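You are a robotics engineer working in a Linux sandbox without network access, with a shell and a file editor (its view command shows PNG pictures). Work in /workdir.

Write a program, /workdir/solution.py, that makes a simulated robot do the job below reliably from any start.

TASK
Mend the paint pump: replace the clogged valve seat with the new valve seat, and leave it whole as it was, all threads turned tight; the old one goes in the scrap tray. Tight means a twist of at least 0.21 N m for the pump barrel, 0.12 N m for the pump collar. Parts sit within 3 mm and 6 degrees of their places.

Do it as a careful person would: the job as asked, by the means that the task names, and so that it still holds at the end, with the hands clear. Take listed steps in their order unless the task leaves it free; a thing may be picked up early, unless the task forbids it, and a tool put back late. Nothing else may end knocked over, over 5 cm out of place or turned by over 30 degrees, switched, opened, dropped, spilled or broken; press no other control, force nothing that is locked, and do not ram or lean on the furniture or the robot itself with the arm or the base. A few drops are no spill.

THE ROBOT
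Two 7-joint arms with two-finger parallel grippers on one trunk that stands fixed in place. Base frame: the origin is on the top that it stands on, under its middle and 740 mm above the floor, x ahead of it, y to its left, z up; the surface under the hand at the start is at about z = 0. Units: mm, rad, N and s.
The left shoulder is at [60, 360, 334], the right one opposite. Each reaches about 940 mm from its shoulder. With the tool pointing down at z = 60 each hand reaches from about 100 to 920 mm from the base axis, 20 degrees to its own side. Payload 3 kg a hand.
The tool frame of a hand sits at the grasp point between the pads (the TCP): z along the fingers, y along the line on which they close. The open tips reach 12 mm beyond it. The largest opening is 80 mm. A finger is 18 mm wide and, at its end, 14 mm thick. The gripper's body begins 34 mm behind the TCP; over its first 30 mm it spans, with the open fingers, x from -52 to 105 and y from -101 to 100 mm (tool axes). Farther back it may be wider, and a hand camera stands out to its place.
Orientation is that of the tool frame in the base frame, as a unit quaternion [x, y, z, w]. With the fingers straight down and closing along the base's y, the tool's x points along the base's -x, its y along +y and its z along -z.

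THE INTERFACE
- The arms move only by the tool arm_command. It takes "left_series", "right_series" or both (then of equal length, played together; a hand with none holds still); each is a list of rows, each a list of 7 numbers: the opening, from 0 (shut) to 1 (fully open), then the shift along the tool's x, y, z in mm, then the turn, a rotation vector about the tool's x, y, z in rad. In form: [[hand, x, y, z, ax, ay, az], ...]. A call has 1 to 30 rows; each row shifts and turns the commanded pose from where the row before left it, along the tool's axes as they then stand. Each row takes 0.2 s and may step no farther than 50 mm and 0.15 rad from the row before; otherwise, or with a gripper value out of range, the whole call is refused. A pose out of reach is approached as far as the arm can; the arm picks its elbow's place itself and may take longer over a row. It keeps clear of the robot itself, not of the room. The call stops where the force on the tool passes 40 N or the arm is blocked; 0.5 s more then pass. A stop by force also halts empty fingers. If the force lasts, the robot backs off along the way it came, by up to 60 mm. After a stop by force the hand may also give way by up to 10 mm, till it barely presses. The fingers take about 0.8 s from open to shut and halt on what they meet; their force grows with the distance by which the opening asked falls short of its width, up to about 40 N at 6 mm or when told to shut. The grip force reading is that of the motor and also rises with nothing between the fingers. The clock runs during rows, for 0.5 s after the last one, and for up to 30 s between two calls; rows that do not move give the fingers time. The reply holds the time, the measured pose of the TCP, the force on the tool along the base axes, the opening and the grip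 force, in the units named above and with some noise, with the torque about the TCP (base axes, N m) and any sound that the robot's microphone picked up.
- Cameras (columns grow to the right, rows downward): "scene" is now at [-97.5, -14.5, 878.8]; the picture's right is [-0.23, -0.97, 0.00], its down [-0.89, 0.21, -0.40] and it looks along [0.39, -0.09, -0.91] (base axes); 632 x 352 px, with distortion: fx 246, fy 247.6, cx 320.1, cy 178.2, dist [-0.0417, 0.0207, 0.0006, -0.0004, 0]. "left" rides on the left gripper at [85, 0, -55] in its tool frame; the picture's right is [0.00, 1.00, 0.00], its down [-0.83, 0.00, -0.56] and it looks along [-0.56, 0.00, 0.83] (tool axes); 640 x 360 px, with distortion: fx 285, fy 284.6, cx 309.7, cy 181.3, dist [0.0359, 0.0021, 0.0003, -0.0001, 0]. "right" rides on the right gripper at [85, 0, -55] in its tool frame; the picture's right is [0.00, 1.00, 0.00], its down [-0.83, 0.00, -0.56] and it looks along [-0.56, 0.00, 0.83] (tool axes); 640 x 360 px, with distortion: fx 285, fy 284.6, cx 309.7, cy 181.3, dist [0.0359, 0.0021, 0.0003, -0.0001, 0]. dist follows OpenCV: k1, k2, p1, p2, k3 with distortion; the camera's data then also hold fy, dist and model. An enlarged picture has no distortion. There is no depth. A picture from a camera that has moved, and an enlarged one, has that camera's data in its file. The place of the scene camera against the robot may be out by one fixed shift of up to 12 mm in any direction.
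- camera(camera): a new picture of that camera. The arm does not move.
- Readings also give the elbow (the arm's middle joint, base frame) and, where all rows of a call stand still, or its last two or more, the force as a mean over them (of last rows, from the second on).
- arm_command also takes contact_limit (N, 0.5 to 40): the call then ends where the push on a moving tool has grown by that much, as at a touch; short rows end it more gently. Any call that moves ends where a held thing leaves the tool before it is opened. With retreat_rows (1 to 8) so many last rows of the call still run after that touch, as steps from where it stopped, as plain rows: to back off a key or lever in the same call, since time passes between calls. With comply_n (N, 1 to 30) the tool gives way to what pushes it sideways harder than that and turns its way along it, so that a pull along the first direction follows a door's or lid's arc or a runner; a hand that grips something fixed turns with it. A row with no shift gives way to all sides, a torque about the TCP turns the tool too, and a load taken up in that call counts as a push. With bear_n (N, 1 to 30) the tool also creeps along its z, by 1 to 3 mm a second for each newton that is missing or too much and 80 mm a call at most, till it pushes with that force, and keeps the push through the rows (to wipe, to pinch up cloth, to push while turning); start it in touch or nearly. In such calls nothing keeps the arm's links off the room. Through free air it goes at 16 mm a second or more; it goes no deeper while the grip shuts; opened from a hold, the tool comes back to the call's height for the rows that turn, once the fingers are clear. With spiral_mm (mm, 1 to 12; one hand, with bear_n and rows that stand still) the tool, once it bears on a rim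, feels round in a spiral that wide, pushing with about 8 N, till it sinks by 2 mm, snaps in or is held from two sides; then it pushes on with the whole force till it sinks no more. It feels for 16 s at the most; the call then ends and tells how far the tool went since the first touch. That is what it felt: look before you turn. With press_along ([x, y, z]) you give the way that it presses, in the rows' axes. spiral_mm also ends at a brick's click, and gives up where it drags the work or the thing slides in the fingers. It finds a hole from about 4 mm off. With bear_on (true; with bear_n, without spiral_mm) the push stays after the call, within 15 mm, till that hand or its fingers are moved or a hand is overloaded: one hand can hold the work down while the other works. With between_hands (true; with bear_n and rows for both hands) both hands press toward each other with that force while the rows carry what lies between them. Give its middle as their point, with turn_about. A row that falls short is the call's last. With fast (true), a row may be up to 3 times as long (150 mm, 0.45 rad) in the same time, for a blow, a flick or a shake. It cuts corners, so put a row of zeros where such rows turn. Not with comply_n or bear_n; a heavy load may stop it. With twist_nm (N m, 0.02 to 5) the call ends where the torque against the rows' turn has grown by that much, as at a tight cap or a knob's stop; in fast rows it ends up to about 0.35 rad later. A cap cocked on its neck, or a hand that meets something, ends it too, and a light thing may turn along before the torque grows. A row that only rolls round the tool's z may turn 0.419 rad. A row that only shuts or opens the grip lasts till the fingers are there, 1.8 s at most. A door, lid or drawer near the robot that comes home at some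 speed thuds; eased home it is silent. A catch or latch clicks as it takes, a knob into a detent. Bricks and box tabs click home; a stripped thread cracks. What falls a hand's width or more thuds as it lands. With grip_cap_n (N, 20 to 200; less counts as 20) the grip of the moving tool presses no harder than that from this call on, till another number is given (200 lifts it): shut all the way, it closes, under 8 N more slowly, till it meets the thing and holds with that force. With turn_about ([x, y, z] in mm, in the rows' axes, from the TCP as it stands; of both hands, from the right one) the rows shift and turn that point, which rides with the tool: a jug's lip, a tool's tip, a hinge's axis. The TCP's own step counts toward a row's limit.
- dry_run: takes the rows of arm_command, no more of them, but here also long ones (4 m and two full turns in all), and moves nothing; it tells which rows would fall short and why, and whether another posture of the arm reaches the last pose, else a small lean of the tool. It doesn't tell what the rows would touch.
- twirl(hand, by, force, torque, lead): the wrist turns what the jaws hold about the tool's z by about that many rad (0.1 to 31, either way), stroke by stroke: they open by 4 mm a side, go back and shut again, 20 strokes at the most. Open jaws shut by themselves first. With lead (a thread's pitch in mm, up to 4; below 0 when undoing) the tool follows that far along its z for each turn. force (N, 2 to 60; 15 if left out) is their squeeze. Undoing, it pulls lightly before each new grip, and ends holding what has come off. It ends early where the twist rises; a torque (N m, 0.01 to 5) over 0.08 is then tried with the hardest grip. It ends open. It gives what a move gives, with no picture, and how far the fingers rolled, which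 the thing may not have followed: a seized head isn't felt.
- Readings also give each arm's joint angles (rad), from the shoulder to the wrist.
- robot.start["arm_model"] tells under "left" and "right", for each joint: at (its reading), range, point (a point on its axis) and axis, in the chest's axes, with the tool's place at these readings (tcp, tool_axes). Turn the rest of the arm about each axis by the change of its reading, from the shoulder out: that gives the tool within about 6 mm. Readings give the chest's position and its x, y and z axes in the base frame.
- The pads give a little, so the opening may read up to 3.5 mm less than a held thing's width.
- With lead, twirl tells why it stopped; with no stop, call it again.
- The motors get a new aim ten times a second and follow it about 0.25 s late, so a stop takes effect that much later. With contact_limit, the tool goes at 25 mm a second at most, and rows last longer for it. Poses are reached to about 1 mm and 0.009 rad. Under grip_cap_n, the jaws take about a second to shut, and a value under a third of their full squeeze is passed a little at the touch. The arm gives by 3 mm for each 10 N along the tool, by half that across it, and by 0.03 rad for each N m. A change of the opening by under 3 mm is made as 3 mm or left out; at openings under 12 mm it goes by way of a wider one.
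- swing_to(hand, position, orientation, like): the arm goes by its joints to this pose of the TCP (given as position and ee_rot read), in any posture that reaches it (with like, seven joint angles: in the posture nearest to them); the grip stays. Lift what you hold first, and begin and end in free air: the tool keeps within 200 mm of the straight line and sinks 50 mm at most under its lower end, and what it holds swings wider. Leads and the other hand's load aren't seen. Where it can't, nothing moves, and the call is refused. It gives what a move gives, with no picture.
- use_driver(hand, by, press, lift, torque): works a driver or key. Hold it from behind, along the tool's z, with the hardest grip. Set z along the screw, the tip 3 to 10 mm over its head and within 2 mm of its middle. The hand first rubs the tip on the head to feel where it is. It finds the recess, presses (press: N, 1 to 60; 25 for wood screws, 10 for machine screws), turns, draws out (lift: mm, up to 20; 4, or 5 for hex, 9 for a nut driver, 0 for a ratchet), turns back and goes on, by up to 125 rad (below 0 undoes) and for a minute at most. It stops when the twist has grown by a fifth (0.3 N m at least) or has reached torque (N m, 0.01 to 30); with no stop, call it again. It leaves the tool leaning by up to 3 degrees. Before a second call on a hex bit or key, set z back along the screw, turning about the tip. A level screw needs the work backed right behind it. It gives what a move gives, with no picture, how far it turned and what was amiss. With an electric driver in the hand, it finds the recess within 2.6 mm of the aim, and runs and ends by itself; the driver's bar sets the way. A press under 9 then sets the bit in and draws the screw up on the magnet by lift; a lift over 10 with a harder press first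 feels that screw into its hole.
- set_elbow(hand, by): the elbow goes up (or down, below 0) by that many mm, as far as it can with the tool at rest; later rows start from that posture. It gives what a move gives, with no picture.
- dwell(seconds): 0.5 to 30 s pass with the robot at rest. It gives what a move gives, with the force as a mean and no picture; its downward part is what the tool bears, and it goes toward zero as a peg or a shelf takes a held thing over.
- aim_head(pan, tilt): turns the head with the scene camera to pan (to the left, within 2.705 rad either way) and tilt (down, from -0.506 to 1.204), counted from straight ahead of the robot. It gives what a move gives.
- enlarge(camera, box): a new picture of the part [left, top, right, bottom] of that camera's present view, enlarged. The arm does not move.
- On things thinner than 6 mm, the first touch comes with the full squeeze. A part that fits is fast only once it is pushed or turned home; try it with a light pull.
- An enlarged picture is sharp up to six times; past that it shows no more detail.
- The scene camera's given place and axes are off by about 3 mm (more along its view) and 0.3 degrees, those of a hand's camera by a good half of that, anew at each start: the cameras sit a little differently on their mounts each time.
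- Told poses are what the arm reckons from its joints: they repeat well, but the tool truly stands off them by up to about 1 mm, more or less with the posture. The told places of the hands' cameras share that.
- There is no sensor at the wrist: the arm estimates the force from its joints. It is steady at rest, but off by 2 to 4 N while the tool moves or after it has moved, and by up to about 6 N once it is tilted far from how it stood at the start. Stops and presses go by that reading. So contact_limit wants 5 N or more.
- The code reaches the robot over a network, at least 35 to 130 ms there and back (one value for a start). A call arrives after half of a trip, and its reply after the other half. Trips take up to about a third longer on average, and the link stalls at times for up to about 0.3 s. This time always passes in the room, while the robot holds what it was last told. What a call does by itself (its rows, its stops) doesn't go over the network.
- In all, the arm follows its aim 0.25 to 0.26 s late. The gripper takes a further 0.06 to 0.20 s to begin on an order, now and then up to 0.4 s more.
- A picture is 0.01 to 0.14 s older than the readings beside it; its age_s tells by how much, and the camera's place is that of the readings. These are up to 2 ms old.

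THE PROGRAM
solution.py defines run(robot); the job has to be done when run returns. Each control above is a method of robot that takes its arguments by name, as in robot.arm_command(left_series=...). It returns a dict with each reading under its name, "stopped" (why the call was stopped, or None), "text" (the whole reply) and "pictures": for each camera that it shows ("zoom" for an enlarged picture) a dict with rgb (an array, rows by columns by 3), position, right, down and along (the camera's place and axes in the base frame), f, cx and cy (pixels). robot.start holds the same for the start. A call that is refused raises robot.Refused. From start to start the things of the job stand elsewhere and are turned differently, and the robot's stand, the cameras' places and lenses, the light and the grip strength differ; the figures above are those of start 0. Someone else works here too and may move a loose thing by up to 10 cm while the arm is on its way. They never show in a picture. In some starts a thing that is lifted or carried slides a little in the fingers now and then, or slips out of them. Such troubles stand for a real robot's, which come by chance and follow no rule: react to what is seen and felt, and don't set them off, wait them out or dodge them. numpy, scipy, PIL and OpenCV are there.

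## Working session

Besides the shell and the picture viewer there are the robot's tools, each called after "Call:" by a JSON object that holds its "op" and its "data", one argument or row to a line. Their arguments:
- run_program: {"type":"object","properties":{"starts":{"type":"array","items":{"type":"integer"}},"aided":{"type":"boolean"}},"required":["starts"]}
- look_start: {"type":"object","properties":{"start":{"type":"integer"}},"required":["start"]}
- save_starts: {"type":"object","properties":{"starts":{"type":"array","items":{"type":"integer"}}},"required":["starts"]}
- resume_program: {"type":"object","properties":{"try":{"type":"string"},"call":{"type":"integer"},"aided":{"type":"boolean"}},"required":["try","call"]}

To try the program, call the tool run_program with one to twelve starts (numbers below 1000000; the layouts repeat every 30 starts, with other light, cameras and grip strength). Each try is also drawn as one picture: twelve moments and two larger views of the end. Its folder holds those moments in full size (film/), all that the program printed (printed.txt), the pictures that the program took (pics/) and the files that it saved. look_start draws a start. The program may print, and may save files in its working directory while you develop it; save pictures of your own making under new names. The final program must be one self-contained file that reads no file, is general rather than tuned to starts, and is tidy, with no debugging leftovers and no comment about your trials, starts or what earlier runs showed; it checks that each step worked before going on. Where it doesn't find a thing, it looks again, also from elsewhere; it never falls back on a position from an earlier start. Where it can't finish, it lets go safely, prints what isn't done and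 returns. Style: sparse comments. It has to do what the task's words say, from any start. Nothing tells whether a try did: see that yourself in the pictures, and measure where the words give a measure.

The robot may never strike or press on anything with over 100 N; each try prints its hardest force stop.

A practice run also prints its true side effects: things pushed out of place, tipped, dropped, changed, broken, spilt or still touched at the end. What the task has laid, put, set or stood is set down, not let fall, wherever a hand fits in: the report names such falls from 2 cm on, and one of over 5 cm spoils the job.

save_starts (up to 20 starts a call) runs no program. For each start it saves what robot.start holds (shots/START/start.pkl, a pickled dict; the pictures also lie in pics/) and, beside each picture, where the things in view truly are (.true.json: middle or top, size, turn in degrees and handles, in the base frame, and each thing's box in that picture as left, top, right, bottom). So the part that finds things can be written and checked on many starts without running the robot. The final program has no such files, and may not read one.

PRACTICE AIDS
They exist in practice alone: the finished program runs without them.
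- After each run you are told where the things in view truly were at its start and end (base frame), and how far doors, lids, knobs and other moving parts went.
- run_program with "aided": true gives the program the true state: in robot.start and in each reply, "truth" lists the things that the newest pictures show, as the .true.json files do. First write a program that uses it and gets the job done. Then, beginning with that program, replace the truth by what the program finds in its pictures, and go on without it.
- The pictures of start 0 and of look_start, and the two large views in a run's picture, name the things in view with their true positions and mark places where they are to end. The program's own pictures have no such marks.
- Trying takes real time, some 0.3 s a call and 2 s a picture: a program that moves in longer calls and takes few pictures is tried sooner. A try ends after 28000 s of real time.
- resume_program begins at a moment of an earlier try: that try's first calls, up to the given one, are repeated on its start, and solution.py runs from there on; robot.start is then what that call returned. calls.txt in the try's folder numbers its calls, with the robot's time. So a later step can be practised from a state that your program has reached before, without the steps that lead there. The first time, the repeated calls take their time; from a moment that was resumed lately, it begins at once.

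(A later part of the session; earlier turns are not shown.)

```bash
cd /workdir && cat dev/p7_job.py
```

```text
SIDEWAYS = np.radians(65)
UNDER_COLLAR = 67.0


def in_hand(body, p, axes):
    return Body(body.solid, (body.foot - p) @ axes, axes.T @ body.axes)


def in_room(held, p, axes):
    return Body(held.solid, p + axes @ held.foot, axes @ held.axes)


def upright_tilt(held):
    """The tool's tilt at which a held body stands upright."""
    return float(np.arctan2(held.axes[0, 2], -held.axes[2, 2]))


def carry_pose(held, point, side, tilt=None):
    """The pose in which a held body rests on a point; upright unless the tool's tilt is given."""
    tilt = upright_tilt(held) if tilt is None else tilt
    body = in_room(held, np.zeros(3), tool_down(side, tilt))
    return pose_at(point - (body.foot if body.upright() else at_height(body.middle(), body.skin()[:, 2].min())),
                   side, tilt)


def top_grip(body, band, floor, side, tilt, ground):
    """The pose with most of the band on the pads, the fingers above the ground and the body's height `floor`."""
    axes = tool_down(side, tilt)
    places = body.at(np.mean(band)) - grid((-9, 9.1, 0.5), (0, 1), (0, 12, 0.25)) @ axes.T
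    tips = places[:, None] + np.array([(9, 0, 12), (-9, 0, 12), (10, 0, -34), (-10, 0, -34)]) @ axes.T
    free = (tips[..., 2] > ground + 1.5).all(1) & ((tips - body.foot) @ body.axes[:, 2] > floor).all(1)
    held = (np.array([body.at(h) for h in np.linspace(*band, 9)]) - places[:, None]) @ axes
    inside = np.minimum(np.maximum(9 - np.abs(held[..., 0]), 0), np.maximum(12 - held[..., 2], 0)).mean(1)
    inside = free * (inside - 0.01 * np.abs(held[:, 4, 0]))
    return pose_at(places[inside.argmax()], side, tilt) if inside.max() > 1.6 else None


def side_grip(point, side, back=0.0, tilt=SIDEWAYS):
    """The pose that takes the barrel at a point of its axis, or stands `back` from there."""
    return backed(pose_at(point + back * toward(side), side, tilt), 3)


class Hands(Workplace):
    """Picking up, carrying and setting down."""

    def __init__(self, robot):
        super().__init__(robot)
        self.hand, self.held, self.carried = None, None, []

    def load(self):
        return in_room(self.held, self.hand.p, self.hand.axes)

    def riders(self, part):
        spring, cage = self.spring.body, self.cage.body
        on_cage = spring and cage and cage.upright() and norm(spring.foot - cage.at(27)) < 5
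        return [self.spring] if part is self.cage and on_cage else []

    @staticmethod
    def clearance(arm, width, poses, obstacles):
        """Room for the hand; the finger tips may come closer to things than the rest of it."""
        hull = arm.hull(width + 14)
        tips = hull[:, 2] > -14
        points = hull[tips] @ tool_down(*poses[-1][3:]).T + poses[-1][:3]
        gap = min(o.gap(points).min() for o in obstacles)
        return gap - 1 if gap < -1 else min(arm.room(poses, hull[~tips], obstacles) - 4, 12 if gap > 0.3 else gap - 1)

    def puts(self, arm, held, width, tilt, spots, obstacles, least=0.0):
        """Ways to bring a held body to one of the spots (a merit and a point), with the tool at a tilt."""
        for (merit, point), side in product(spots, SIDES):
            pose = carry_pose(held, point, side, tilt)
            room = self.clearance(arm, width, [backed(pose, 45), shifted(pose, UP * 45), pose], obstacles)
            if room > least:
                yield room + merit - abs(wrap(side - arm.pose[3])), point, side

    def grips(self, part, tilt, rest):
        """Grips with the tool at a tilt: the pose, the part's width there, and the tilt that leaves it at `rest`."""
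        body, change = part.body, lean(part.body.axes) - rest
        heading, ground = bearing(body.axes[:, 2]), self.ground(body.middle())[2]
        band, floor = part.band, part.band[0]
        if not body.upright():
            band, floor = np.array([0.3, 0.7]) * part.solid.height, 1.5 if rest < 0.4 else -np.inf
        if np.sin(lean(body.axes)) < 0.1:
            ways = product(SIDES, (1, -1) if change > 0.1 else (0,))
        elif change > 0.1:
            ways = ((heading + np.pi, 1), (heading, -1))
        else:
            ways = product(heading + SIDES[::6], (0,))
        for side, sense in ways:
            pose = top_grip(body, band, floor, side, tilt, ground)
            if pose is not None:
                width = part.width if body.upright() else np.ptp(body.skin() @ toward(side + np.pi / 2))
                yield pose, width, tilt + sense * change

    def grasps(self, part, spots, rest):
        """The ways to take a part that also let it be put on one of the spots, the best first."""
        riders, options = self.riders(part), []
        others = [thing for thing in self.things(part, *riders) if thing is not self.tub]
        height = part.solid.height + 22 * len(riders) + 22
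        for tilt in (0.0,) if riders else (0, 0.15, -0.15, 0.3, -0.3, 0.45, -0.45, -0.53, 0.6, 0.72, 0.82):
            if sum(o[0] > 10 - 12 * abs(tilt) for o in options) > 1:
                break
            for arm in self.arms:
                obstacles, can_put = self.obstacles(arm, part, *riders), {}
                for pose, width, last_tilt in self.grips(part, tilt, rest):
                    hover = shifted(pose, UP * height) if part.fitted else backed(pose, height)
                    room = self.clearance(arm, width, [hover, pose], obstacles)
                    if room > 0 and last_tilt not in can_put:
                        held = in_hand(part.body, pose[:3], tool_down(*pose[3:]))
                        can_put[last_tilt] = any(self.puts(arm, held, width, last_tilt, spots, obstacles))
                    if room > 0 and can_put[last_tilt]:
                        eye = hover[:3] + tool_down(*hover[3:]) @ arm.camera.frame.eye
                        hidden = np.any([thing.hides(part.body.skin(), eye) for thing in others], 0).mean()
                        turning = abs(wrap(pose[3] - arm.pose[3])) if norm(arm.p - arm.rest[:3]) > 20 else 3
                        merit = room - 12 * abs(tilt) - turning - 12 * hidden * (not part.fitted)
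                        options.append((merit, arm, pose, hover, width, last_tilt))
        return [o[1:] for o in sorted(options, key=lambda o: -o[0])]

    def take(self, part, spots, rest=0.0):
        """Pick a part up; gives the tool's tilt for setting it down, or None if it cannot be reached."""
        for arm, pose, hover, width, last_tilt in self.grasps(part, spots, rest)[:8]:
            if self.reach(arm, hover):
                break
        else:
            return None
        LOG('PLAN', part.name[:3], arm.name[0], np.degrees([*pose[3:], last_tilt]).round())  # debug
        arm.open(width + 14)
        LOG.tag = 'take ' + part.name  # debug
        parts, planned = [part, *self.riders(part)], part.body.foot
        view = self.look(arm, part.body.at(8), 42)
        if part.fitted:
            self.sight_tub(view)
        score = self.follow(view, parts, 2 if part.fitted else 12)
        LOG('take', part.name, part.body.middle(), round(score, 2), LOG.part(part))  # debug
        if score > 0.35 and norm(part.body.foot - planned) < 6:
            pose, hover = (shifted(p, part.body.foot - planned) for p in (pose, hover))
            arm.go(hover, hover + 0.8 * (pose - hover), step=15)
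            arm.go(pose, step=4)
            arm.settle(pose)
            if abs(arm.shut() - width) < 3:
                LOG.tag = 'gripped ' + part.name; before = part.body.foot  # debug
                self.follow(self.look(arm, part.body.at(10), 30), parts, 2.5)
                LOG('   gripped', (part.body.foot - before) @ arm.axes, arm.width)  # debug
                self.lift(arm, parts, (hover - pose)[:3])
                return last_tilt
        for p in parts:
            p.forget()
        raise Failed(f'the {part.name} is not where it was')

    @staticmethod
    def follow(view, parts, radius):
        """Correct the place of a part, and of what rides on it; gives how well it matches."""
        body, score = place(view, parts[0].body, radius)
        shift = body.foot - parts[0].body.foot
        for part in parts if score > 0.35 else ():
            part.body = part.body.moved(shift)
        return score

    def lift(self, arm, parts, way):
        self.hand, self.held, self.carried = arm, in_hand(parts[0].body, arm.p, arm.axes), parts
        arm.load = np.vstack([in_hand(p.body, arm.p, arm.axes).skin() for p in parts])
        arm.held_width = arm.width
        for part in parts:
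            part.forget()
        if arm.nudge(12 * unit(way)) or arm.nudge(way - 12 * unit(way), 12):
            raise Failed(f'the {parts[0].name} does not lift')

    def sight_held(self, view):
        """Find whether the part has slid or swung in the fingers."""
        arm, part, known = self.hand, self.carried[0], self.load()
        view.blockers += [Body(p.solid, known.at(p.level - part.level), known.axes) for p in self.carried[1:]]
        across, ahead, waist = arm.axes[:, 1], np.cross(arm.axes[:, 1], UP), np.mean(part.band)
        shifts = grid((-1.5, 1.6, 0.5), (-np.ptp(part.band) - 2, 1, 0.5)) @ [ahead, UP]
        tries = []
        for tilt in np.arange(-0.3, 0.31, 0.06):
            body = known.moved([0, 0, 0], across * tilt, waist)
            scores = view.match(body, shifts, 0.4) - 0.03 * np.abs(shifts @ ahead) - 0.2 * abs(tilt)
            tries.append((scores.max(), body.moved(shifts[scores.argmax()])))
        found = [(view.match(known)[0] + 0.12, known)]
        for bonus, first in ((0.05, known), (0, max(tries, key=lambda t: t[0])[1])):
            def posed(x):
                return first.moved(x[:3] @ [ahead, UP, across], across * x[3], waist)

            body = posed(fit(lambda x: [(view, posed(x))], [0.2, 1.5, 0.2, 0.03], (1.0, 0.7, 0.5, 0.35, 0.3)))
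            found.append((view.match(body)[0] + bonus, body))
        body = max(found, key=lambda t: t[0])[1]
        LOG('   held', part.name, (body.foot - known.foot) @ np.c_[ahead, across, UP], 'tilt', round(np.degrees(upright_tilt(in_hand(body, arm.p, arm.axes)) - upright_tilt(self.held)), 1), np.array([f[0] for f in found]))  # debug
        self.held = in_hand(body, arm.p, arm.axes)
        view.blockers.append(body)

    def carry(self, spots, height, tilt):
        """Bring what is held over the best of the spots; gives that point, and the side and tilt for the tool."""
        arm = self.hand
        options = self.puts(arm, self.held, arm.width, tilt, spots, self.obstacles(arm), -2)
        for _, point, side in sorted(options, key=lambda o: -o[0])[:8]:
            if self.reach(arm, carry_pose(self.held, point + UP * height, side, tilt)):
                if lean(self.load().axes) < 0.1 and abs(tilt) < 0.85:
                    LOG.tag = 'carried ' + self.carried[0].name  # debug
                    self.sight_held(self.look(arm, self.load().at(8), 34))
                    tilt = upright_tilt(self.held)
                return point, side, tilt
        raise Failed(f'there is no room to set the {self.carried[0].name} down')

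    def lower(self, level, past, force):
        """Go straight down to a touch, `past` the level at most; gives how far above it the load ends."""
        def above():
            return self.load().skin()[:, 2].min() - level

        for _ in range(4):
            before = above()
            touched = self.hand.nudge(-UP * (before + past), 1.5, contact_limit=force)
            if not touched or above() < 1.8 or before - above() < 1.5:
                break
        return above()

    def release(self, body, way):
        arm, part = self.hand, self.carried[0]
        for p in self.carried:
            p.body = Body(p.solid, body.at(p.level - part.level), body.axes)
        self.hand = None
        arm.open(arm.width + 14.5)
        arm.nudge(way * (part.solid.height + 22 * len(self.carried)), 10)

    def touch_down(self, point, side, tilt):
        """Lower what is held on to a point under it; gives its pose there."""
        self.hand.go(carry_pose(self.held, point + UP * 15, side, tilt), step=8)
        above = self.lower(point[2], 28, 5)
        LOG('set down', self.carried[0].name, round(above, 1))  # debug
        if not -26 < above < 13:
            raise Failed(f'the {self.carried[0].name} does not meet the ground where it should')
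        body = self.load().moved(-UP * above)
        return Body(body.solid, at_height(body.foot, point[2])) if body.upright() else body

    def land(self, *way):
        self.release(self.touch_down(*way), -self.hand.axes[:, 2])

    def set_down(self, part, spots, rest=0.0):
        """Move a part to one of the spots; False if it cannot be reached."""
        tilt = self.take(part, spots, rest)
        if tilt is not None:
            self.land(*self.carry(spots, 40, tilt))
        return tilt is not None

    def neck_grips(self):
        """The arms and sides from which the tub can be taken by its neck."""
        return [(arm, side) for arm, side in product(self.arms, SIDES[::2]) for pose in [pose_at(self.tub.at(150), side)]
                if self.clearance(arm, 31, [shifted(pose, UP * 45), pose], self.obstacles(arm)) > -3]

    def make_room(self, part):
        """Slide the tub away from a part that no hand gets at. Screwing the barrel on draws it back."""
        start, grips = self.tub.foot, self.neck_grips()
        around = [thing for thing in self.things() if thing.gap(self.tub.at(LID - 8)[None]) > 78]
        places = [self.tub_place + way for far in (40, 70) for way in
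                  sorted(far * ring(12), key=lambda w: -norm(self.tub_place + w - part.body.foot))[:5]]
        for foot in places if grips and part.body.foot[2] < 60 else ():
            wall = np.vstack([foot + 79 * ring(24) + UP * z for z in (10, 60, 115)])
            if norm(foot - start) < 15 or min(thing.gap(wall).min() for thing in around) < 10:
                continue
            self.set_tub(foot)
            helps = self.grasps(part, self.table_spots(), lean(part.body.axes))
            ways = [grip for grip in self.neck_grips() if grip in grips] if helps else []
            self.set_tub(start)
            for arm, side in ways:
                if self.reach(arm, pose_at(self.tub.at(195), side)):
                    return self.slide_tub(arm, pose_at(self.tub.at(150), side), foot - start)

    def slide_tub(self, arm, pose, way):
        LOG('PLAN slide', arm.name[0], way[:2].round())  # debug
        arm.open(45)
        arm.go(pose, step=10)
        arm.settle(pose, 0.6)
        if abs(arm.shut() - 30) < 4:
            arm.go(shifted(pose, way), step=3)
        arm.open(45)
        self.set_tub(at_height(arm.p, 0))
        arm.nudge(UP * 60, 10)

    def stand_up(self, part):
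        """Put a fallen part on its foot; where one grip will not do, turn it part of the way or move it first."""
        for _ in range(5):
            slant = lean(part.body.axes)
            if part.body.upright():
                return
            aims = [(rest, self.lid_spots() + self.table_spots()) for rest in (0.0, 0.15)]
< truncated lines 285-432 >
... * abs(angle)) * 25 / max(25, norm(draw))
        way = self.orbit(shifted(way[-1], -UP * press), angle, PITCH)
        LOG('   give', give[:2], 'draw', draw[:2])  # debug
        arm.go(*(shifted(pose, 2 * give + k * draw) for pose, k in zip(way, np.linspace(0, 1, len(way)))), step=3)

    def let_off(self, angle):
        """Let go after a turn, stand off and look; gives the angle by which the tub went along."""
        arm = self.wrench
        LOG('   twist', arm.torque[2], arm.force)  # debug
        arm.open(58)
        self.set_tub(at_height(backed(arm.pose, -3), 0))
        way = self.orbit(arm.pose, -min(angle, 0))
        arm.go(*way, shifted(way[-1], 75 * toward(self.last)), self.at_barrel(), step=20)
        seen, along = self.sight_barrel()
        self.rise = np.clip(0.7 * (self.rise + PITCH * (angle - along) / TAU) + 0.3 * seen, 0, THREAD + 0.5)
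        LOG('stroke', np.degrees([angle, along, self.yaw]).round(1), 'rise', round(self.rise, 2), round(seen, 2))  # debug
        return along

    def stroke(self, angle, press):
        self.wind(angle, press)
        return self.let_off(angle)

    def unscrew(self):
        """Undo the barrel, and keep hold of it."""
        arm, self.tight = self.wrench, False
        self.approach_barrel()
        stuck = self.rise < 1.5
        for _ in range(int(6 * TAU / self.span)):
            if stuck:
                stuck = self.stroke(0.45, 2.7) > 0.2
            elif self.rise + PITCH * self.span / TAU < THREAD + 0.4:
                stuck = self.stroke(self.span, 0.8) > 0.5
            else:
                self.clear_nozzle()
                self.wind(self.span, 0.5)
                height, force = arm.p[2], arm.force[2]
                arm.nudge(UP * 3.5, 1.2)
                LOG('pull', arm.p[2] - height, arm.force[2] - force)  # debug
                if arm.p[2] - height > 2.2 and arm.force[2] - force > -6.5:
                    return
                arm.nudge(-UP * 3.5, 1.2)
                self.let_off(self.span)
        raise Failed('the barrel does not come off')

    def parking(self, arm):
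        """A patch of table where the barrel can stand, and the side to hold it from."""
        for foot in islice(self.bare_spots(85), 40):
            for side in self.last + np.radians([0, 20, -20, 40, -40, 60, -60, 90, -90, 130, -130]):
                ways = [side_grip(foot + UP * (UNDER_COLLAR + up), side, back)
                        for up, back in ((150, 0), (0, 0), (30, 75), (150, 75))]
                if all(a.room(ways, a.hull(58), self.obstacles(a, self.barrel, self.head), 0.25) > 22
                       for a in {arm, self.wrench}):
                    return foot, side
        raise Failed('there is no room to set the barrel down')

    def sight_cap(self):
        """Where the head is in the hand that holds the barrel, or None. The camera sees nothing else of it."""
        LOG.tag = 'cap'  # debug
        arm, head = self.hand, Body(HEAD, self.load().at(SUNK))
        view = arm.look(head.at(28), 40)
        head, _ = max((place(view, head.moved(UP * z), 10) for z in range(-16, 11, 2)), key=lambda t: t[1])
        head = head.moved(fit(lambda x: [(view, head.moved(x))], [2, 2, 2]))
        LOG('   cap', (head.foot - self.load().at(SUNK)) @ turn(UP * arm.pose[3]), round(view.match(head)[0], 2), LOG.truth('pump barrel', 'pump head'))  # debug
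        return (head.at(28) - arm.p) @ arm.axes if view.match(head)[0] > 0.5 else None

    def follow_cap(self):
        """Correct the held barrel by how far its head has moved in the hand."""
        arm, cap = self.hand, self.sight_cap()
        if cap is not None and self.cap is not None:
            moved, ahead = arm.axes @ (cap - self.cap), toward(arm.pose[3])
            swing = np.cross(UP, ahead) * (moved @ ahead) / (SUNK + 28 - UNDER_COLLAR)
            self.held = in_hand(self.load().moved(UP * moved[2], swing, UNDER_COLLAR), arm.p, arm.axes)
        self.cap = cap
        return cap is not None

    def park(self):
        arm, turned = self.hand, self.hand.pose[3]
        foot, side = self.parking(arm)
        LOG('PLAN parking', foot[:2], np.degrees(side).round())  # debug
        self.travel(arm, carry_pose(self.held, foot + UP * 45, side))
        self.follow_cap()
        self.set_loose_barrel(self.touch_down(foot, side, upright_tilt(self.held)))
        self.nozzle = side + np.pi if self.nozzle is None else self.nozzle + side - turned
        self.hand = None
        arm.open(58)
        arm.go(backed(arm.pose, 80), step=15)
        LOG.tag = 'parked'  # debug
        self.sight_parked(self.look(arm, self.barrel.body.at(80), 85))

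    def take_off_barrel(self):
        arm = self.wrench
        self.parking(arm)
        self.unscrew()
        self.set_loose_barrel(Body(BARREL, at_height(self.tub.foot, arm.p[2] - UNDER_COLLAR - 1.3)))
        self.lift(arm, [self.barrel, self.head], UP * (222 - self.barrel.body.foot[2]))
        self.cap = self.held.at(SUNK + 28)
        self.park()

    def take_barrel(self, arms):
        """Pick the loose barrel up, from the side that brings the nozzle back right; False if none of the arms can."""
        body, tilt = self.barrel.body, SIDEWAYS - lean(self.barrel.body.axes)
        sides = [bearing(body.axes[:, 2]) + np.pi]
        if body.upright():
            wanted = self.last + (self.nozzle or 0) - self.first_nozzle - self.yaw
            sides = wanted + np.array(sorted(wrap(SIDES), key=abs))
        for side, arm in product(sides, arms):
            pose = side_grip(body.at(UNDER_COLLAR), side, 0, tilt)
            ways = [backed(pose, 80), backed(pose, 40), pose]
            obstacles = self.obstacles(arm, self.barrel, self.head) + self.spout()
            if arm.room(ways, arm.hull(58), obstacles) > 4 and self.reach(arm, ways[0]):
                break
        else:
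            return False
        LOG('PLAN barrel', arm.name[0], np.degrees([side, tilt]).round())  # debug
        arm.open(58)
        LOG.tag = 'parked'  # debug
        self.sight_parked(self.look(arm, body.at(80), 85))
        pose = side_grip(self.barrel.body.at(UNDER_COLLAR), side, 0, tilt)
        arm.go(backed(pose, 50), pose, step=15)
        arm.settle(pose, 0.6)
        if abs(arm.shut() - self.barrel.width) > 3:
            raise Failed('the barrel is not between the fingers')
        self.hand, self.held = arm, in_hand(self.barrel.body, arm.p, arm.axes)
        self.cap = self.sight_cap() if body.upright() else None
        self.lift(arm, [self.barrel, self.head], UP * 40)
        return True

    def move_barrel(self):
        if not self.take_barrel(self.arms):
            raise Failed('the barrel cannot be reached')
        self.park()

    def put_on_barrel(self):
        arm = self.wrench
        self.travel(arm, self.at_barrel())
        LOG.tag = 'stack'  # debug
        view = self.look(arm, self.tub.at(165), 70)
        self.sight_tub(view, 12)
        self.sight_yaw(view)
        if not self.take_barrel([arm]):
            self.move_barrel()
            if not self.take_barrel([arm]):
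                raise Failed('the barrel cannot be brought to the tub')
        turned = arm.pose[3]
        for aside in (0, 1, -1, 1j, -1j):
            aim = self.tub.foot + 1.8 * turn(UP * self.last) @ [aside.real, aside.imag, 0]
            self.travel(arm, carry_pose(self.held, aim + UP * 228, self.last))
            if not self.follow_cap():
                raise Failed('the barrel has shifted in the fingers')
            arm.go(carry_pose(self.held, aim + UP * 208, self.last), step=8)
            arm.settle(carry_pose(self.held, aim + UP * 208, self.last), 0.4, self.held.foot)
            # Once the cage is inside, a step in the bore may need a push to get past it.
            for height, push in ((177, 5), (164, 5), (148, 25)):
                pose = carry_pose(self.held, aim + UP * height, self.last)
                if arm.move(pose, step=4, contact_limit=7) and arm.move(pose, step=2, contact_limit=push):
                    break
                arm.settle(pose, 0.4, self.held.foot)
            else:
                self.rise = THREAD + self.lower(BOSS + THREAD, 9, 6)
                LOG('barrel set on', self.rise)  # debug
                if self.rise < THREAD + 2:
                    break
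            arm.nudge(UP * (228 - self.load().foot[2]), 6)
        else:
            raise Failed('the barrel does not go over the parts')
        self.hand, self.nozzle = None, self.nozzle + self.last - turned
        self.fit_in(self.barrel, self.head)
        arm.go(*self.orbit(shifted(arm.pose, -UP), -self.span, PITCH))
        self.let_off(-self.span)

    def tighten(self):
        """Turn the barrel till the tub goes along although it is pressed down: that takes twice the twist asked."""
        self.approach_barrel()
        followed = 0.0
        for _ in range(int(5 * TAU / self.span) + 18):
            angle = np.clip((self.rise - 1.1) * TAU / PITCH, 0.3, self.span)
            along = -self.stroke(-angle, 1.7)
            followed = (followed + along) * (along > 0.03 * angle)
            if followed > max(0.05, 0.15 * angle):
                self.tight = self.rise < 1.8
                break
        if not self.tight:
            self.take_off_barrel()
            raise Failed('the barrel does not screw home')

    def turn_tub_back(self):
        """Only the tightening way leaves the thread tight, so the tub may have to go all round."""
        self.approach_barrel()
        for _ in range(int(2 * TAU / self.span) + 4):
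            self.stroke(-min(self.yaw % TAU, self.span), 0.4)
            if abs(self.yaw) < 0.2:
                return
        raise Failed('the tub does not turn back')

    def turn_head(self, angle):
        top = self.head.body.at(HEAD.height + 1)
        for arm, side in product(sorted(self.arms, key=lambda a: a is not self.wrench), self.nozzle + SIDES[::12]):
            poses = [pose_at(top, side + k * angle) for k in np.linspace(0, 1, 2 + int(abs(angle) / 0.14))]
            if (arm.room(poses, arm.hull(52), self.obstacles(arm, self.head)) > 8
                    and self.reach(arm, backed(poses[0], 40))):
                arm.open(52)
                arm.go(poses[0], step=10)
                arm.settle(poses[0])
                arm.shut()
                arm.go(*poses[1:])
                arm.open(52)
                arm.go(backed(poses[-1], 40))
                self.nozzle += angle
                return
        raise Failed('the head cannot be reached')

    def clear_nozzle(self):
        """Turn the nozzle away if it points at the hand on the barrel."""
        apart = wrap(self.nozzle - self.last)
        if abs(apart) < 1.35:
            self.turn_head(np.copysign(1.7, apart) - apart)
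            self.approach_barrel()

    def straighten_head(self):
        for _ in range(5):
            askew = self.sight_nozzle()
            if abs(askew) < 0.045:
                return
            self.turn_head(-np.clip(askew, -1.6, 1.6))
        raise Failed('the nozzle does not point as it did')

    def mend(self):
        """Do whatever is still to be done."""
        inner = (self.new, self.poppet, self.cage, self.spring)
        self.plan_strokes()
        if self.barrel.fitted and not all(part.fitted for part in inner):
            self.take_off_barrel()
        if not self.barrel.body.upright() or self.barrel.body.foot[2] > 60 and not self.barrel.fitted:
            self.move_barrel()
        for part in (self.cage, self.poppet):
            if part.fitted and self.old.fitted:
                self.set_aside(part)
        if not self.scrapped():
            self.scrap(self.old)
        for part in inner:
            if not part.fitted:
                self.insert(part)
        if not self.barrel.fitted:
            self.put_on_barrel()
        if not self.tight:
            self.tighten()
        if abs(self.yaw) > 0.4:
            self.turn_tub_back()
        self.straighten_head()
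        self.withdraw(*self.arms)

    def scrapped(self):
        return bool(self.old.body) and self.in_tray(self.old.body.middle())

    def back_off(self):
        """Take the hands out of the work, with whatever is still between the fingers."""
        reply = self.robot.dwell(seconds=1.5)
        for arm in self.arms:
            arm.read(reply)
            if arm is self.hand:
                for part in self.carried:
                    part.last_seen = arm.p
                if arm.width > 8:
                    arm.held_width, foot = arm.width, self.load().foot
                    over_neck = norm((foot - self.tub.foot)[:2]) < 40
                    arm.nudge(UP * max(20, over_neck * (222 - foot[2])), 8, contact_limit=20)
                    continue
                self.hand = None
            if not arm.opening:
                arm.open(arm.width + 18)
            if arm.p[2] < 330:
                arm.nudge(-85 * arm.axes[:, 2], 10, contact_limit=20)
                arm.nudge(UP * max(330 - arm.p[2], 1), 10, contact_limit=20)

    def empty_hand(self):
        if self.hand and self.barrel in self.carried:
            self.park()
        elif self.hand:
            tilt = np.clip(upright_tilt(self.held), -0.45, 0.72)
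            self.land(*self.carry(self.lid_spots() + self.table_spots(), 40, tilt))
            for part in self.carried:
                part.forget()

    def undone(self):
        left = [('the old seat is not in the scrap tray', not self.scrapped()),
                ('the new seat is not fitted', not self.new.fitted),
                ('the pump is not whole', not all(p.fitted for p in self.parts if p not in (self.old, self.new))),
                ('the threads are not known to be tight', not self.tight)]
        return [words for words, so in left if so]

    def run(self):
        troubles = []
        while len(troubles) < 10 and max(map(troubles.count, troubles), default=0) < 4:
            try:
                if troubles:
                    self.back_off()
                if self.painted is None:
                    self.survey()
                    self.find_furniture()
                else:
                    self.spot_tub(TUB)
                    self.find_furniture()
                    self.empty_hand()
                    self.take_stock()
                self.find_lost()
                self.mend()
                print('Done: the new seat is fitted, the threads are tight and the old seat is in the tray.')
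                return
            except (Failed, self.robot.Refused) as trouble:
                troubles.append(str(trouble))
                LOG('TROUBLE', trouble, LOG.where())  # debug
        for step in (self.back_off, self.empty_hand, lambda: self.withdraw(*self.arms)):
            with suppress(Failed, self.robot.Refused):
                step()
        print('Not done:', '; '.join([troubles[-1], *self.undone()]))


def run(robot):
    Job(robot).run()
```

```bash
cd /workdir && sed -n 280,436p dev/p7_job.py
```

```text
        for _ in range(5):
            slant = lean(part.body.axes)
            if part.body.upright():
                return
            aims = [(rest, self.lid_spots() + self.table_spots()) for rest in (0.0, 0.15)]
            aims += [(t + 0.25, self.table_spots()) for t in part.tilts[1:] if t < slant - 0.5]
            if not any(self.set_down(part, spots, rest) for rest, spots in aims + [(slant, self.table_spots())]):
                break
            part.forget()
            self.search(part)
        self.make_room(part)
        raise Failed(f'the {part.name} cannot be stood up')

    def set_aside(self, part):
        if not self.set_down(part, self.lid_spots()) and not self.set_down(part, self.table_spots()):
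            self.make_room(part)
            raise Failed(f'the {part.name} cannot be reached')

    def fetch(self, part, point, height):
        """Bring a part over a point, by way of the lid if no hand can do that in one go."""
        spots = [(0.0, point)]
        tilt = self.take(part, spots, lean(part.body.axes))
        if tilt is None:
            self.stand_up(part)
            self.set_aside(part)
            tilt = self.take(part, spots)
        if tilt is None:
            raise Failed(f'the {part.name} cannot be brought to its place')
        return self.carry(spots, height, tilt)

    def scrap(self, part):
        point, side, tilt = self.fetch(part, at_height(self.tray[0], TRAY_FLOOR), 40)
        LOG.tag = 'tray'  # debug
        arm = self.hand
        view, floor = self.look(arm, point, 60), point + disc(40, 4)
        view.blockers.append(self.load())
        red = view.sample(view.mask(RED), floor)[view.sees(floor)]
        LOG('   tray', len(red), red.mean())  # debug
        if red.sum() < 0.8 * len(red):
            raise Failed('the scrap tray is not where it was')
        self.land(point, side, tilt)
        LOG.tag = 'scrapped'  # debug
        score = self.follow(self.look(arm, part.body.middle(), 40), [part], 8)
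        LOG('   scrapped', score, LOG.part(part))  # debug
        if score < 0.35:
            part.forget()
            raise Failed(f'the {part.name} did not stay where it was put')

    def insert(self, part):
        self.stand_up(part)
        entry = max([NECK] + [p.level + p.solid.height for p in self.parts if p.fitted])
        _, side, _ = self.fetch(part, self.tub.at(part.level), entry - part.level + 28)
        arm, parts = self.hand, self.carried
        for aside in (0, 0, 1, -1, 1j, -1j, 2, -2):
            arm.go(carry_pose(self.held, self.tub.at(entry + 4), side), step=8)
            LOG.tag = 'over ' + part.name  # debug
            view = self.look(arm, self.tub.at((entry + 150) / 2), 42)
            self.sight_held(view)
            self.sight_tub(view)
            aim = self.tub.at(entry + 2) + 0.8 * turn(UP * side) @ [aside.real, aside.imag, 0]
            arm.settle(carry_pose(self.held, aim, side), 0.35, self.held.foot)
            above = self.lower(part.level, 3, 7)
            LOG('insert', part.name, round(above, 1), self.load().foot - self.tub.foot)  # debug
            if above < 2.5:
                break
            arm.nudge(UP * (entry + 8 - part.level - above), 3)
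        else:
            raise Failed(f'the {part.name} does not go into its place')
        self.release(self.home(part), UP)
        self.fit_in(*parts)
        LOG.tag = 'after ' + part.name  # debug
        view = self.look(arm, parts[-1].body.at(3), 48)
        self.sight_tub(view)
        self.sight_stack(view, parts)
        if not all(p.fitted for p in parts):
            raise Failed(f'the {part.name} does not sit right')


class Job(Hands):
    """The work on the barrel, and the order of it all."""

    def __init__(self, robot):
        super().__init__(robot)
        self.wrench, self.last, self.span = None, 0.0, 0.0
        self.rise, self.tight, self.cap = 0.0, False, None

    def plan_strokes(self):
        """Choose the arm, and the widest arc round the pump that its hand can sweep."""
        options, point, step = [], self.tub.at(BOSS + UNDER_COLLAR), np.radians(10)
        points = [point] + [at_height(self.tub_place, point[2])] * (norm(self.tub.foot - self.tub_place) > 10)
        for arm, last in product(self.arms, np.arange(36) * TAU / 36):
            hull, obstacles = arm.hull(58), self.obstacles(arm, *self.parts)
            ways = [side_grip(p + UP * up, last, back) for p in points
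                    for up, back in ((90, 0), (90, 75), (0, 75), (0, 0))]
            if arm.room(ways, hull, obstacles, 0.2) < 14:
                continue
            joints, count = arm.solve(ways[-1]), 0
            while count < 15:
                poses = [side_grip(p, last - step * (count + 1)) for p in points]
                if arm.room(poses, hull, obstacles, 0.25, joints) < 14:
                    break
                joints, count = arm.solve(poses[0], joints), count + 1
            under_nozzle = abs(wrap(last - self.first_nozzle)) < 1.5
            merit = count / (1 + 2 * under_nozzle) - 0.002 * norm(point + 200 * toward(last) - arm.base)
            options.append((merit, arm, last, step * count))
        self.wrench, self.last, self.span = max(options, key=lambda o: o[0], default=[0] * 4)[1:]
        if self.span < 0.5:
            raise Failed('there is no room to turn the barrel')
        LOG('PLAN strokes', self.wrench.name[0], np.degrees([self.last, self.span]).round())  # debug

    def at_barrel(self, rise=0.0, back=75.0):
        return side_grip(self.tub.at(BOSS + UNDER_COLLAR + rise), self.last, back)

    def orbit(self, pose, angle, pitch=0.0):
        """Poses that swing the given one round the pump's axis; slowly if they follow the thread."""
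        spoke = pose[:3] - self.tub.foot
        return [pose_at(self.tub.at(pitch * a / TAU) + turn(UP * a) @ spoke, pose[3] + a, pose[4])
                for a in np.linspace(0, angle, int(np.ceil(abs(angle) / (0.092 if pitch else 0.135))) + 1)]

    def sight_barrel(self):
        """How far the barrel stands above its seat, and how far the tub has turned. The head goes with the tub."""
        LOG.tag = 'barrel'  # debug
        view = self.look(self.wrench, self.tub.at(185), 75)
        self.sight_tub(view, 15)
        barrel, score = on_axis(view, self.home(self.barrel), np.arange(-1, 16, 0.5), 0.2)
        LOG('   barrel', barrel.foot - self.tub.at(BOSS), round(score, 2), LOG.truth('pump barrel', 'pump collar', 'pump head'))  # debug
        if score < 0.4:
            raise Failed('the barrel is not on the tub')
        along = self.sight_yaw(view)
        self.nozzle += along
        return barrel.foot[2] - BOSS, along

    def approach_barrel(self):
        self.travel(self.wrench, self.at_barrel())
        self.wrench.open(58)
        seen, _ = self.sight_barrel()
        if abs(seen - self.rise) > 1.5:
            self.rise = max(seen, 0)

    def wind(self, angle, press):
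        """Grip the barrel and turn it, with the hand aimed `press` mm low so that the tub holds on the table.

        On the way the hand draws the tub toward its place.
        """
        arm = self.wrench
        way = self.orbit(self.at_barrel(self.rise, 0), -max(angle, 0))
        arm.go(self.at_barrel(self.rise), *way, step=20)
        arm.settle(way[-1], 0.6)
        before = arm.p
        if not 34 < arm.shut() < 46:
            raise Failed('the barrel is not between the fingers')
        give, draw = at_height(arm.p - before, 0), self.tub_place - self.tub.foot
        draw *= min(0.6, 0.4 * abs(angle)) * 25 / max(25, norm(draw))
        way = self.orbit(shifted(way[-1], -UP * press), angle, PITCH)
        LOG('   give', give[:2], 'draw', draw[:2])  # debug
        arm.go(*(shifted(pose, 2 * give + k * draw) for pose, k in zip(way, np.linspace(0, 1, len(way)))), step=3)
```

```bash
cd /workdir && cat dev/p6_world.py
```

```text
SIDES = np.arange(24) * TAU / 24


class Part:
    """A part of the pump, with its foot at `level` when fitted.

    It is held by the stretch `band` of its height, where it is `width` wide. It can rest at the `tilts`,
    and shows its `colour` on the stretch `mark`.
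    """

    def __init__(self, name, solid, level, band, width, tilts, colour=None, mark=None):
        self.name, self.solid, self.level, self.band, self.width = name, solid, level, band, width
        self.tilts, self.colour, self.mark = np.radians(tilts), colour, mark or (0, solid.height)
        self.body, self.fitted, self.last_seen = None, True, np.zeros(3)

    def forget(self):
        if self.body:
            self.last_seen = self.body.foot
        self.body, self.fitted = None, False


class Workplace:
    """Where things are, and the ways to find that out."""

    def __init__(self, robot):
        self.robot = robot
        self.arms = [Arm(robot, name) for name in ('left', 'right')]
        self.scene = Camera(robot, 'scene')
        self.tub, self.tub_place, self.tray, self.leaflet, self.bare = None, None, None, [], None
        self.bounds = [MAST, TABLE]
        self.painted, self.yaw, self.nozzle, self.first_nozzle = None, 0.0, None, None
        self.old = Part('old seat', SEAT, 136, (12.3, 19), 18, (0, 58, 90, 112, 180), BROWN)
        self.new = Part('new seat', SEAT, 136, (12.3, 19), 18, (0, 58, 90, 112, 180), YELLOW)
        self.poppet = Part('poppet', POPPET, 150, (7.3, 16), 15, (0, 90, 180))
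        self.cage = Part('cage', CAGE, 147, (13.8, 25.5), 25, (0, 90, 180), BLUE)
        self.spring = Part('spring', SPRING, 174, (12, 29), 20, (0, 90))
        self.barrel = Part('barrel', BARREL, BOSS, (56, 78), 38, (0, 90), TEAL, (104, 132))
        self.head = Part('head', HEAD, 256, (5, 23), 36, (0,))
        self.parts = [self.barrel, self.head, self.old, self.new, self.cage, self.spring, self.poppet]
        self.new.fitted = False

    def home(self, part):
        return Body(part.solid, self.tub.at(part.level))

    def fit_in(self, *parts):
        for part in parts:
            part.body, part.fitted = self.home(part), True

    def set_tub(self, foot):
        before, self.tub = self.tub, Body(TUB, foot)
        for part in self.parts:
            if part.fitted:
                self.fit_in(part)
            elif part.body and part.body.foot[2] > LID - 5:
                part.body = part.body.moved(foot - before.foot)

    def set_loose_barrel(self, body):
        self.barrel.body, self.head.body = body, Body(HEAD, body.at(SUNK), body.axes)

    def ground(self, point):
        """The point of the lid, the tray or the table under a point."""
        if norm((point - self.tub.foot)[:2]) < 79:
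            return at_height(point, LID)
        return at_height(point, TRAY_FLOOR * self.in_tray(at_height(point, 10)))

    def in_tray(self, point):
        return bool(self.tray) and tray_slab(*self.tray).gap(point) < -2

    def spout(self):
        if self.head.body and self.head.body.upright() and self.nozzle is not None:
            return [Slab([(0, 60), (-5, 5), (6, 24)], self.head.body.foot, turn(UP * self.nozzle))]
        return []

    def things(self, *but):
        things = [Body(BASE, arm.base) for arm in self.arms] + STAND + self.leaflet
        things += [part.body for part in self.parts if part.body and part not in but]
        if self.tub:
            things += [self.tub, Body(POT, self.tub.foot)]
        if self.tray:
            things += [tray_slab(*self.tray, (x, y, (0, 28))) for x, y in (
                ((-65, 65), (47, 50)), ((-65, 65), (-50, -47)), ((62, 65), (-50, 50)), ((-65, -62), (-50, 50)))]
        return things if self.head in but else things + self.spout()

    def obstacles(self, arm, *but):
        """What is in an arm's way while the other one rests."""
        return self.things(*but) + self.bounds + [a.at_rest for a in self.arms if a is not arm]

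    def withdraw(self, *arms):
        for arm in arms:
            if norm(arm.p - arm.rest[:3]) > 20:
                others = [a.bulk(a.joints) for a in self.arms if a is not arm]
                if not arm.travel(arm.rest, self.things() + self.bounds + others):
                    raise Failed(f'the {arm.name} arm finds no way back')
                arm.tuck_elbow()

    def reach(self, arm, pose):
        """Go to a pose if there is a clear way."""
        self.withdraw(*(a for a in self.arms if a is not arm))
        return arm.travel(pose, self.obstacles(arm))

    def travel(self, arm, pose):
        if not self.reach(arm, pose):
            raise Failed(f'the {arm.name} arm finds no clear way')

    def look(self, arm, point, radius):
        """A picture by an arm's camera, or by the scene camera if there is no arm."""
        view = arm.look(point, radius) if arm else self.scene.enlarge(point, radius)
        view.blockers += self.things()
        return view

    def overview(self):
        return self.look(None, np.array([330.0, 0, 0]), 480)

    def vantage(self, point, distances, *but):
        """Bring a hand camera to where it has a free view of a point; gives that arm, or None."""
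        things, target, options = self.things(*but), point + disc(12, 6), []
        for arm, distance, side, tilt in product(self.arms, distances, SIDES[::2], (0, 0.3)):
            axes, lens = tool_down(side, tilt), arm.camera.frame
            eye = point - axes @ lens.axes[:, 2] * distance
            pose = pose_at(eye - axes @ lens.eye, side, tilt)
            hidden = np.any([thing.hides(target, eye) for thing in things], 0).mean()
            effort = norm(pose[:3] - arm.p) / 200 + abs(wrap(side - arm.pose[3])) / 2
            options.append((30 * hidden + distance / 25 + 8 * tilt + effort, arm, pose))
        for _, arm, pose in sorted(options, key=lambda o: o[0]):
            if arm.room([pose], arm.hull(80), self.obstacles(arm)) > 25 and self.reach(arm, pose):
                return arm
        return None

    def inspect(self, point, radius, *but):
        return self.look(self.vantage(point, np.array([150, 220, 320, 420]) + radius, *but), point, radius)

    def survey(self):
        """Find the pump, and measure the cameras against it."""
        whole = TUB.carrying(BARREL, BOSS).carrying(HEAD, self.head.level)
        close = self.spot_tub(whole)
        seen = self.tub.foot
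        views = [view for arm in self.arms for view in self.calibrate(arm, whole)]
        self.tub_place = self.tub.foot
        shift = self.scene.mount + np.r_[(self.tub.foot - seen) @ close.told_axes, 0, 0, 0]
        self.scene.mount = shift + fit(lambda x: [(close.remount(shift + x), Body(whole, self.tub.foot))],
                                       [4, 4, 8, 0.003, 0.003, 0.003], (3, 2, 1.5, 1, 1))
        self.scene.set_white([close.remount(self.scene.mount)], self.tub)
        self.nozzle = self.first_nozzle = nozzle_heading(views, self.head.body)
        LOG('scene mount', self.scene.mount, 'nozzle', self.nozzle)  # debug
        if self.nozzle is None:
            raise Failed('the nozzle is not in sight')
        for view in views:
            view.blockers += self.things()
        self.painted = sum(lid_paint(view, self.tub) for view in views) > 0
        self.new.last_seen = self.tub.foot

    def spot_tub(self, solid):
        """Find the tub with the scene camera; gives a close picture of it."""
        self.withdraw(*self.arms)
        for pan, tilt in ((0, 1.1), (0.5, 1.0), (-0.5, 1.0), (0, 0.8)):
            self.robot.aim_head(pan=pan, tilt=tilt)
            self.scene.take_frame()
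            LOG.tag = 'wide'  # debug
            foot = find_tub(self.overview())
            if foot is not None:
                close = self.scene.enlarge(foot + UP * 170, 120)
                before = self.tub
                self.set_tub(place(close, Body(solid, foot), 20)[0].foot)
                if before is None or norm(self.tub.foot - before.foot) > 20:
                    self.tub_place = self.tub.foot
                if before is None:
                    # The arms keep out of the room behind the work.
                    self.bounds.append(Slab([(400, 2000), (-2000, 2000), (0, 2000)], self.tub.foot))
                return close
        raise Failed('the tub is not in sight')

    def calibrate(self, arm, whole):
        """Fit the camera's seat on its mount to pictures of the pump from all round."""
        middle = bearing(self.tub.foot - arm.base) - np.sign(arm.lines[0][2]) * arm.limits[6].mean()
        views = []
        for turned, back, height, tilt in ((-2.3, 0, 325, 0), (-0.8, -40, 370, 0), (0.8, 0, 325, 0.5), (2.3, 0, 325, 0)):
            side = middle + turned
            if self.reach(arm, pose_at(self.tub.at(height) + back * toward(side), side, tilt)):
                LOG.tag = 'cal'  # debug
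                views.append(arm.look(self.tub.at(200), 85))
        if len(views) < 2:
            raise Failed(f'the {arm.name} hand cannot look at the pump')
        pump = Body(whole, np.mean([place(view, Body(whole, self.tub.foot), 25)[0].foot for view in views], 0))
        x = fit(lambda x: [(view.remount(x[:6]), pump.moved([*x[6:], 0])) for view in views],
                [2, 2, 3, 0.004, 0.004, 0.004, 3, 3], (4, 3, 2, 1.2, 0.8, 0.5, 0.5))
        pump = pump.moved([*x[6:], 0])
        LOG('cal', arm.name, x[:3], 1000 * x[3:6], pump.foot, np.array([v.remount(x[:6]).match(pump)[0] for v in views]))  # debug
        if min(view.remount(x[:6]).match(pump)[0] for view in views) < 0.35:
            raise Failed('the pump does not look as it should')
        arm.camera.mount = x[:6]
        self.set_tub(pump.foot)
        arm.camera.set_white(views, self.tub)
        arm.centre_fingers()
        return views

    def find_furniture(self):
        self.withdraw(*self.arms)
        self.tray, self.leaflet = None, []
        LOG.tag = 'wide'  # debug
        self.bare = self.overview()
        leaflet = find_leaflet(self.bare)
        self.leaflet = leaflet_slabs(*leaflet) if leaflet else []
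        self.tray = next(filter(None, (find_tray(view) for _, view in self.lookouts(self.tub.foot, False))), None)
        LOG('leaflet', leaflet, 'tray', self.tray)  # debug
        if self.tray is None:
            raise Failed('the scrap tray is not in sight')

    def sight_tub(self, view, radius=5):
        tub, score = place(view, self.tub, radius)
        LOG('   tub', tub.foot[:2], round(score, 2), LOG.truth('paint tub'))  # debug
        if score < 0.4:
            raise Failed('the tub is not where it was')
        self.set_tub(tub.foot)

    def sight_yaw(self, view):
        """How far the tub has turned since it was last seen."""
        yaw = lid_turn(self.painted, lid_paint(view, self.tub))
        if yaw is None:
            raise Failed('the paint on the lid is not in sight')
        change, self.yaw = wrap(yaw - self.yaw), yaw
        return change

    def sight_nozzle(self):
        """How far the head is turned from the way it pointed on the tub."""
        self.nozzle = None
        LOG.tag = 'nozzle'  # debug
        arm = self.vantage(self.tub.at(240), (230, 270), *self.parts)
        view = self.look(arm, self.tub.at(215), 95)
        self.sight_tub(view, 8)
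        head, score = on_axis(view, self.head.body, np.arange(-3, 3.1, 0.5), 1.0)
        self.nozzle = nozzle_heading([view], head)
        if self.nozzle is None or score < 0.35:
            raise Failed('the head is not as it should be')
        view.blockers += self.spout()
        self.sight_yaw(view)
        LOG('   nozzle', np.degrees([self.nozzle, self.yaw, self.first_nozzle]), head.foot - self.tub.foot, round(score, 2), LOG.truth('pump head'))  # debug
        return wrap(self.nozzle - self.yaw - self.first_nozzle)

    def likeness(self, view, part, body):
        score = view.match(body)[0]
        if part.colour:
            across = disc(0.7 * part.solid.radius, 2) @ body.axes.T
            inner = np.vstack([body.at(h) + across for h in np.linspace(*part.mark, 5)])
            score *= np.clip(view.sample(view.mask(part.colour), inner).mean() / 0.45, 0, 1)
        return score

    def identify(self, view, part, point, radius):
        """The part's best resting pose with its mark near a point of the ground, and its score."""
        step, pivot, tries = np.clip(radius / 10, 1, 2.5), np.mean(part.mark), []
        shifts = disc(radius, step)
        for tilt in part.tilts:
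            for heading in np.arange(0, TAU, min(0.26, 9 / part.solid.height)) if np.sin(tilt) > 0.1 else [0.0]:
                scores = view.match(resting(part.solid, pivot, point, tilt, heading), shifts, step)
                tries.append((scores.max(), tilt, heading, point + shifts[scores.argmax()]))
        tries.sort(key=lambda t: -t[0])
        found = []
        for k, (_, tilt, heading, spot) in enumerate(tries):
            if k < 6 or np.sin(tilt) < 0.1:
                def posed(x):
                    return resting(part.solid, pivot, spot + [*x[:2], 0], tilt, heading + x[2])

                body = posed(fit(lambda x: [(view, posed(x))], [1.5, 1.5, 0.15], (1.5 * step, step, 0.7, 0.45, 0.35)))
                found.append((body, self.likeness(view, part, body)))
        LOG('   identify', part.name, point, [(round(np.degrees(lean(b.axes))), round(s, 2)) for b, s in sorted(found, key=lambda t: -t[1])[:4]])  # debug
        return max(found, key=lambda t: t[1])

    def lookouts(self, near, close=True):
        """Pictures from one place after another, each with the arm that took it."""
        self.withdraw(*self.arms)
        if close:
            yield None, self.look(None, self.ground(near), 170)
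        yield None, self.overview()
        for point in at_height(near, 0) + np.vstack([ring(6) * 150, ring(8) * 340]):
            if 60 < point[0] < 700:
                arm = self.vantage(self.ground(point), (400, 480))
                yield arm, self.look(arm, self.ground(point), 400)

    def patches(self, view, part):
        """Points of the ground where the picture has a patch that might be the part."""
        mask = view.mask(part.colour) if part.colour else view.contrast(60 * view.scale(self.tub.foot))
        _, _, stats, centres = cv2.connectedComponentsWithStats(mask.astype(np.uint8))
        for area, pixel in zip(stats[1:, 4], centres[1:]):
            for level, height in product((LID, 0), (115, 20) if part is self.barrel else (10,)):
                point = view.on_level(pixel, level + height)
                ground, size = self.ground(point), area / view.scale(point) ** 2 / part.solid.radius ** 2
                if (0.4 < size < 16 and abs(ground[2] - level) < 9 and -100 < point[0] < 760 and abs(point[1]) < 650
                        and view.sees(point + disc(6, 3)).mean() > 0.6):
                    yield ground

    def search(self, part):
        near, size = part.last_seen, 20 + part.solid.height
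        for arm, view in self.lookouts(near):
            found = []
            for point in sorted(self.patches(view, part), key=lambda p: norm((p - near)[:2]))[:8]:
                LOG.tag = 'search ' + part.name  # debug
                found.append(self.identify(self.look(arm, point + UP * size / 4, size), part, point, size / 3.5))
                if found[-1][1] > 0.6:
                    break
            for body, score in sorted(found, key=lambda t: -t[1])[:2]:
                if score > 0.3:
                    part.body, point = body, self.ground(body.at(np.mean(part.mark)))
                    LOG.tag = 'inspect ' + part.name  # debug
                    view = self.inspect(body.middle(), 0.8 * size, part)
                    close = self.identify(view, part, point, 10)
                    if close[1] > score - 0.2 or score < 0.7:
                        body, score = close
                    part.body = body if score > 0.45 else None
                    LOG('found', part.name, body.middle(), round(np.degrees(lean(body.axes))), round(score, 2), LOG.part(part))  # debug
                    if part.body:
                        return view
        raise Failed(f'the {part.name} is not to be found')

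    def sight_parked(self, view):
        body, score = place(view, self.barrel.body, 12)
        LOG('   parked', body.foot, round(score, 2), LOG.truth('pump barrel', 'pump head'))  # debug
        if score < 0.35:
            self.barrel.forget()
            self.head.forget()
            raise Failed('the barrel is not where it was')
        self.set_loose_barrel(body)
        if body.upright():
            self.nozzle = nozzle_heading([view], self.head.body) or self.nozzle
            LOG('   nozzle', self.nozzle and np.degrees(self.nozzle))  # debug

    def sight_stack(self, view, parts):
        """Look, from the top down, whether these parts are in their places on the tub's neck."""
        covered = False
        for part in reversed(parts):
            view.blockers = [b for b in view.blockers if getattr(b, 'solid', None) is not part.solid]
            if not covered:
                body, _ = on_axis(view, self.home(part), np.arange(0, 16, 0.5), 0.8)
                score, sunk = self.likeness(view, part, body), norm(body.foot - self.home(part).foot) < 3
                LOG('   stack', part.name, body.foot - self.home(part).foot, np.degrees(lean(body.axes)).round(), round(score, 2), LOG.part(part))  # debug
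                part.body, part.fitted = Body(part.solid, body.foot), sunk
                if score < 0.45:
                    part.forget()
                else:
                    view.blockers.append(part.body)
                covered = part.fitted and part is not self.spring

    def take_stock(self):
        """Look afresh at what is on the tub's neck."""
        self.withdraw(*self.arms)
        if self.barrel.body is None or self.barrel.fitted:
            view = self.scene.enlarge(self.tub.at(190), 90)
            _, score = on_axis(view, self.home(self.barrel), np.arange(0, 12, 0.5), 1.0)
            LOG('   barrel on the tub', score)  # debug
            if score > 0.4:
                self.fit_in(self.barrel, self.head)
                self.sight_nozzle()
            else:
                self.barrel.forget()
                self.head.forget()
                self.nozzle = None
                self.sight_parked(self.search(self.barrel))
        if not self.barrel.fitted:
            LOG.tag = 'stock'  # debug
            view = self.inspect(self.tub.at(165), 55, *(p for p in self.parts if p.fitted))
            self.sight_tub(view, 8)
            seat = self.old if self.old.fitted or self.old.body is None else self.new
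            stack = [p for p in (seat, self.poppet, self.cage, self.spring) if p.fitted or p.body is None]
            self.sight_stack(view, stack)

    def find_lost(self):
        for part in self.parts:
            if part is self.spring and part.body is None and self.cage.body.upright():
                LOG.tag = 'spring on cage'  # debug
                body = Body(SPRING, self.cage.body.at(part.level - self.cage.level))
                body, score = place(self.inspect(body.middle(), 40, self.cage), body, 2.5)
                part.body = body if score > 0.45 else None
                LOG('   spring on the cage', score)  # debug
            if part.body is None:
                self.search(part)

    def lid_spots(self):
        others = [p.body.middle() for p in self.parts if p.body and not p.fitted]
        gaps = [(min([90, *(norm(s - o) for o in others)]), s) for s in self.tub.at(LID) + 54 * ring(8)]
        return [(0.05 * gap, spot) for gap, spot in gaps if gap > 45]

    def bare_spots(self, margin):
        """Patches of table with nothing near them, the handiest first."""
        spots = grid((140, 640, 30), (-420, 481, 30), (0.0, 1))
        spots = spots[np.min([thing.gap(spots + UP * 15) for thing in self.things()], 0) > margin]
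        wanted = np.array([self.tray[0], *(p.body.foot for p in self.parts[2:] if p.body and p.body.foot[2] < 60)])
        crowding = np.maximum(260 - np.linalg.norm(spots[:, None] - wanted, axis=2).min(1), 0)
        colour = np.median(self.bare.sample(self.bare.rgb, disc(200, 15) + self.tub.foot), 0)
        for spot in spots[np.argsort(np.linalg.norm(spots - self.tub.foot, axis=1) + 2 * crowding)]:
            patch = spot + disc(50, 10)
            tone = np.log((self.bare.sample(self.bare.rgb, patch) + 5) / (colour + 5))
            if np.mean((np.ptp(tone, axis=1) < 0.12) & (np.abs(tone[:, 1]) < 0.3) & self.bare.sees(patch + UP)) > 0.9:
                yield spot

    def table_spots(self):
        return [(0.0, spot) for spot in islice(self.bare_spots(130), 0, 16, 4)]
```

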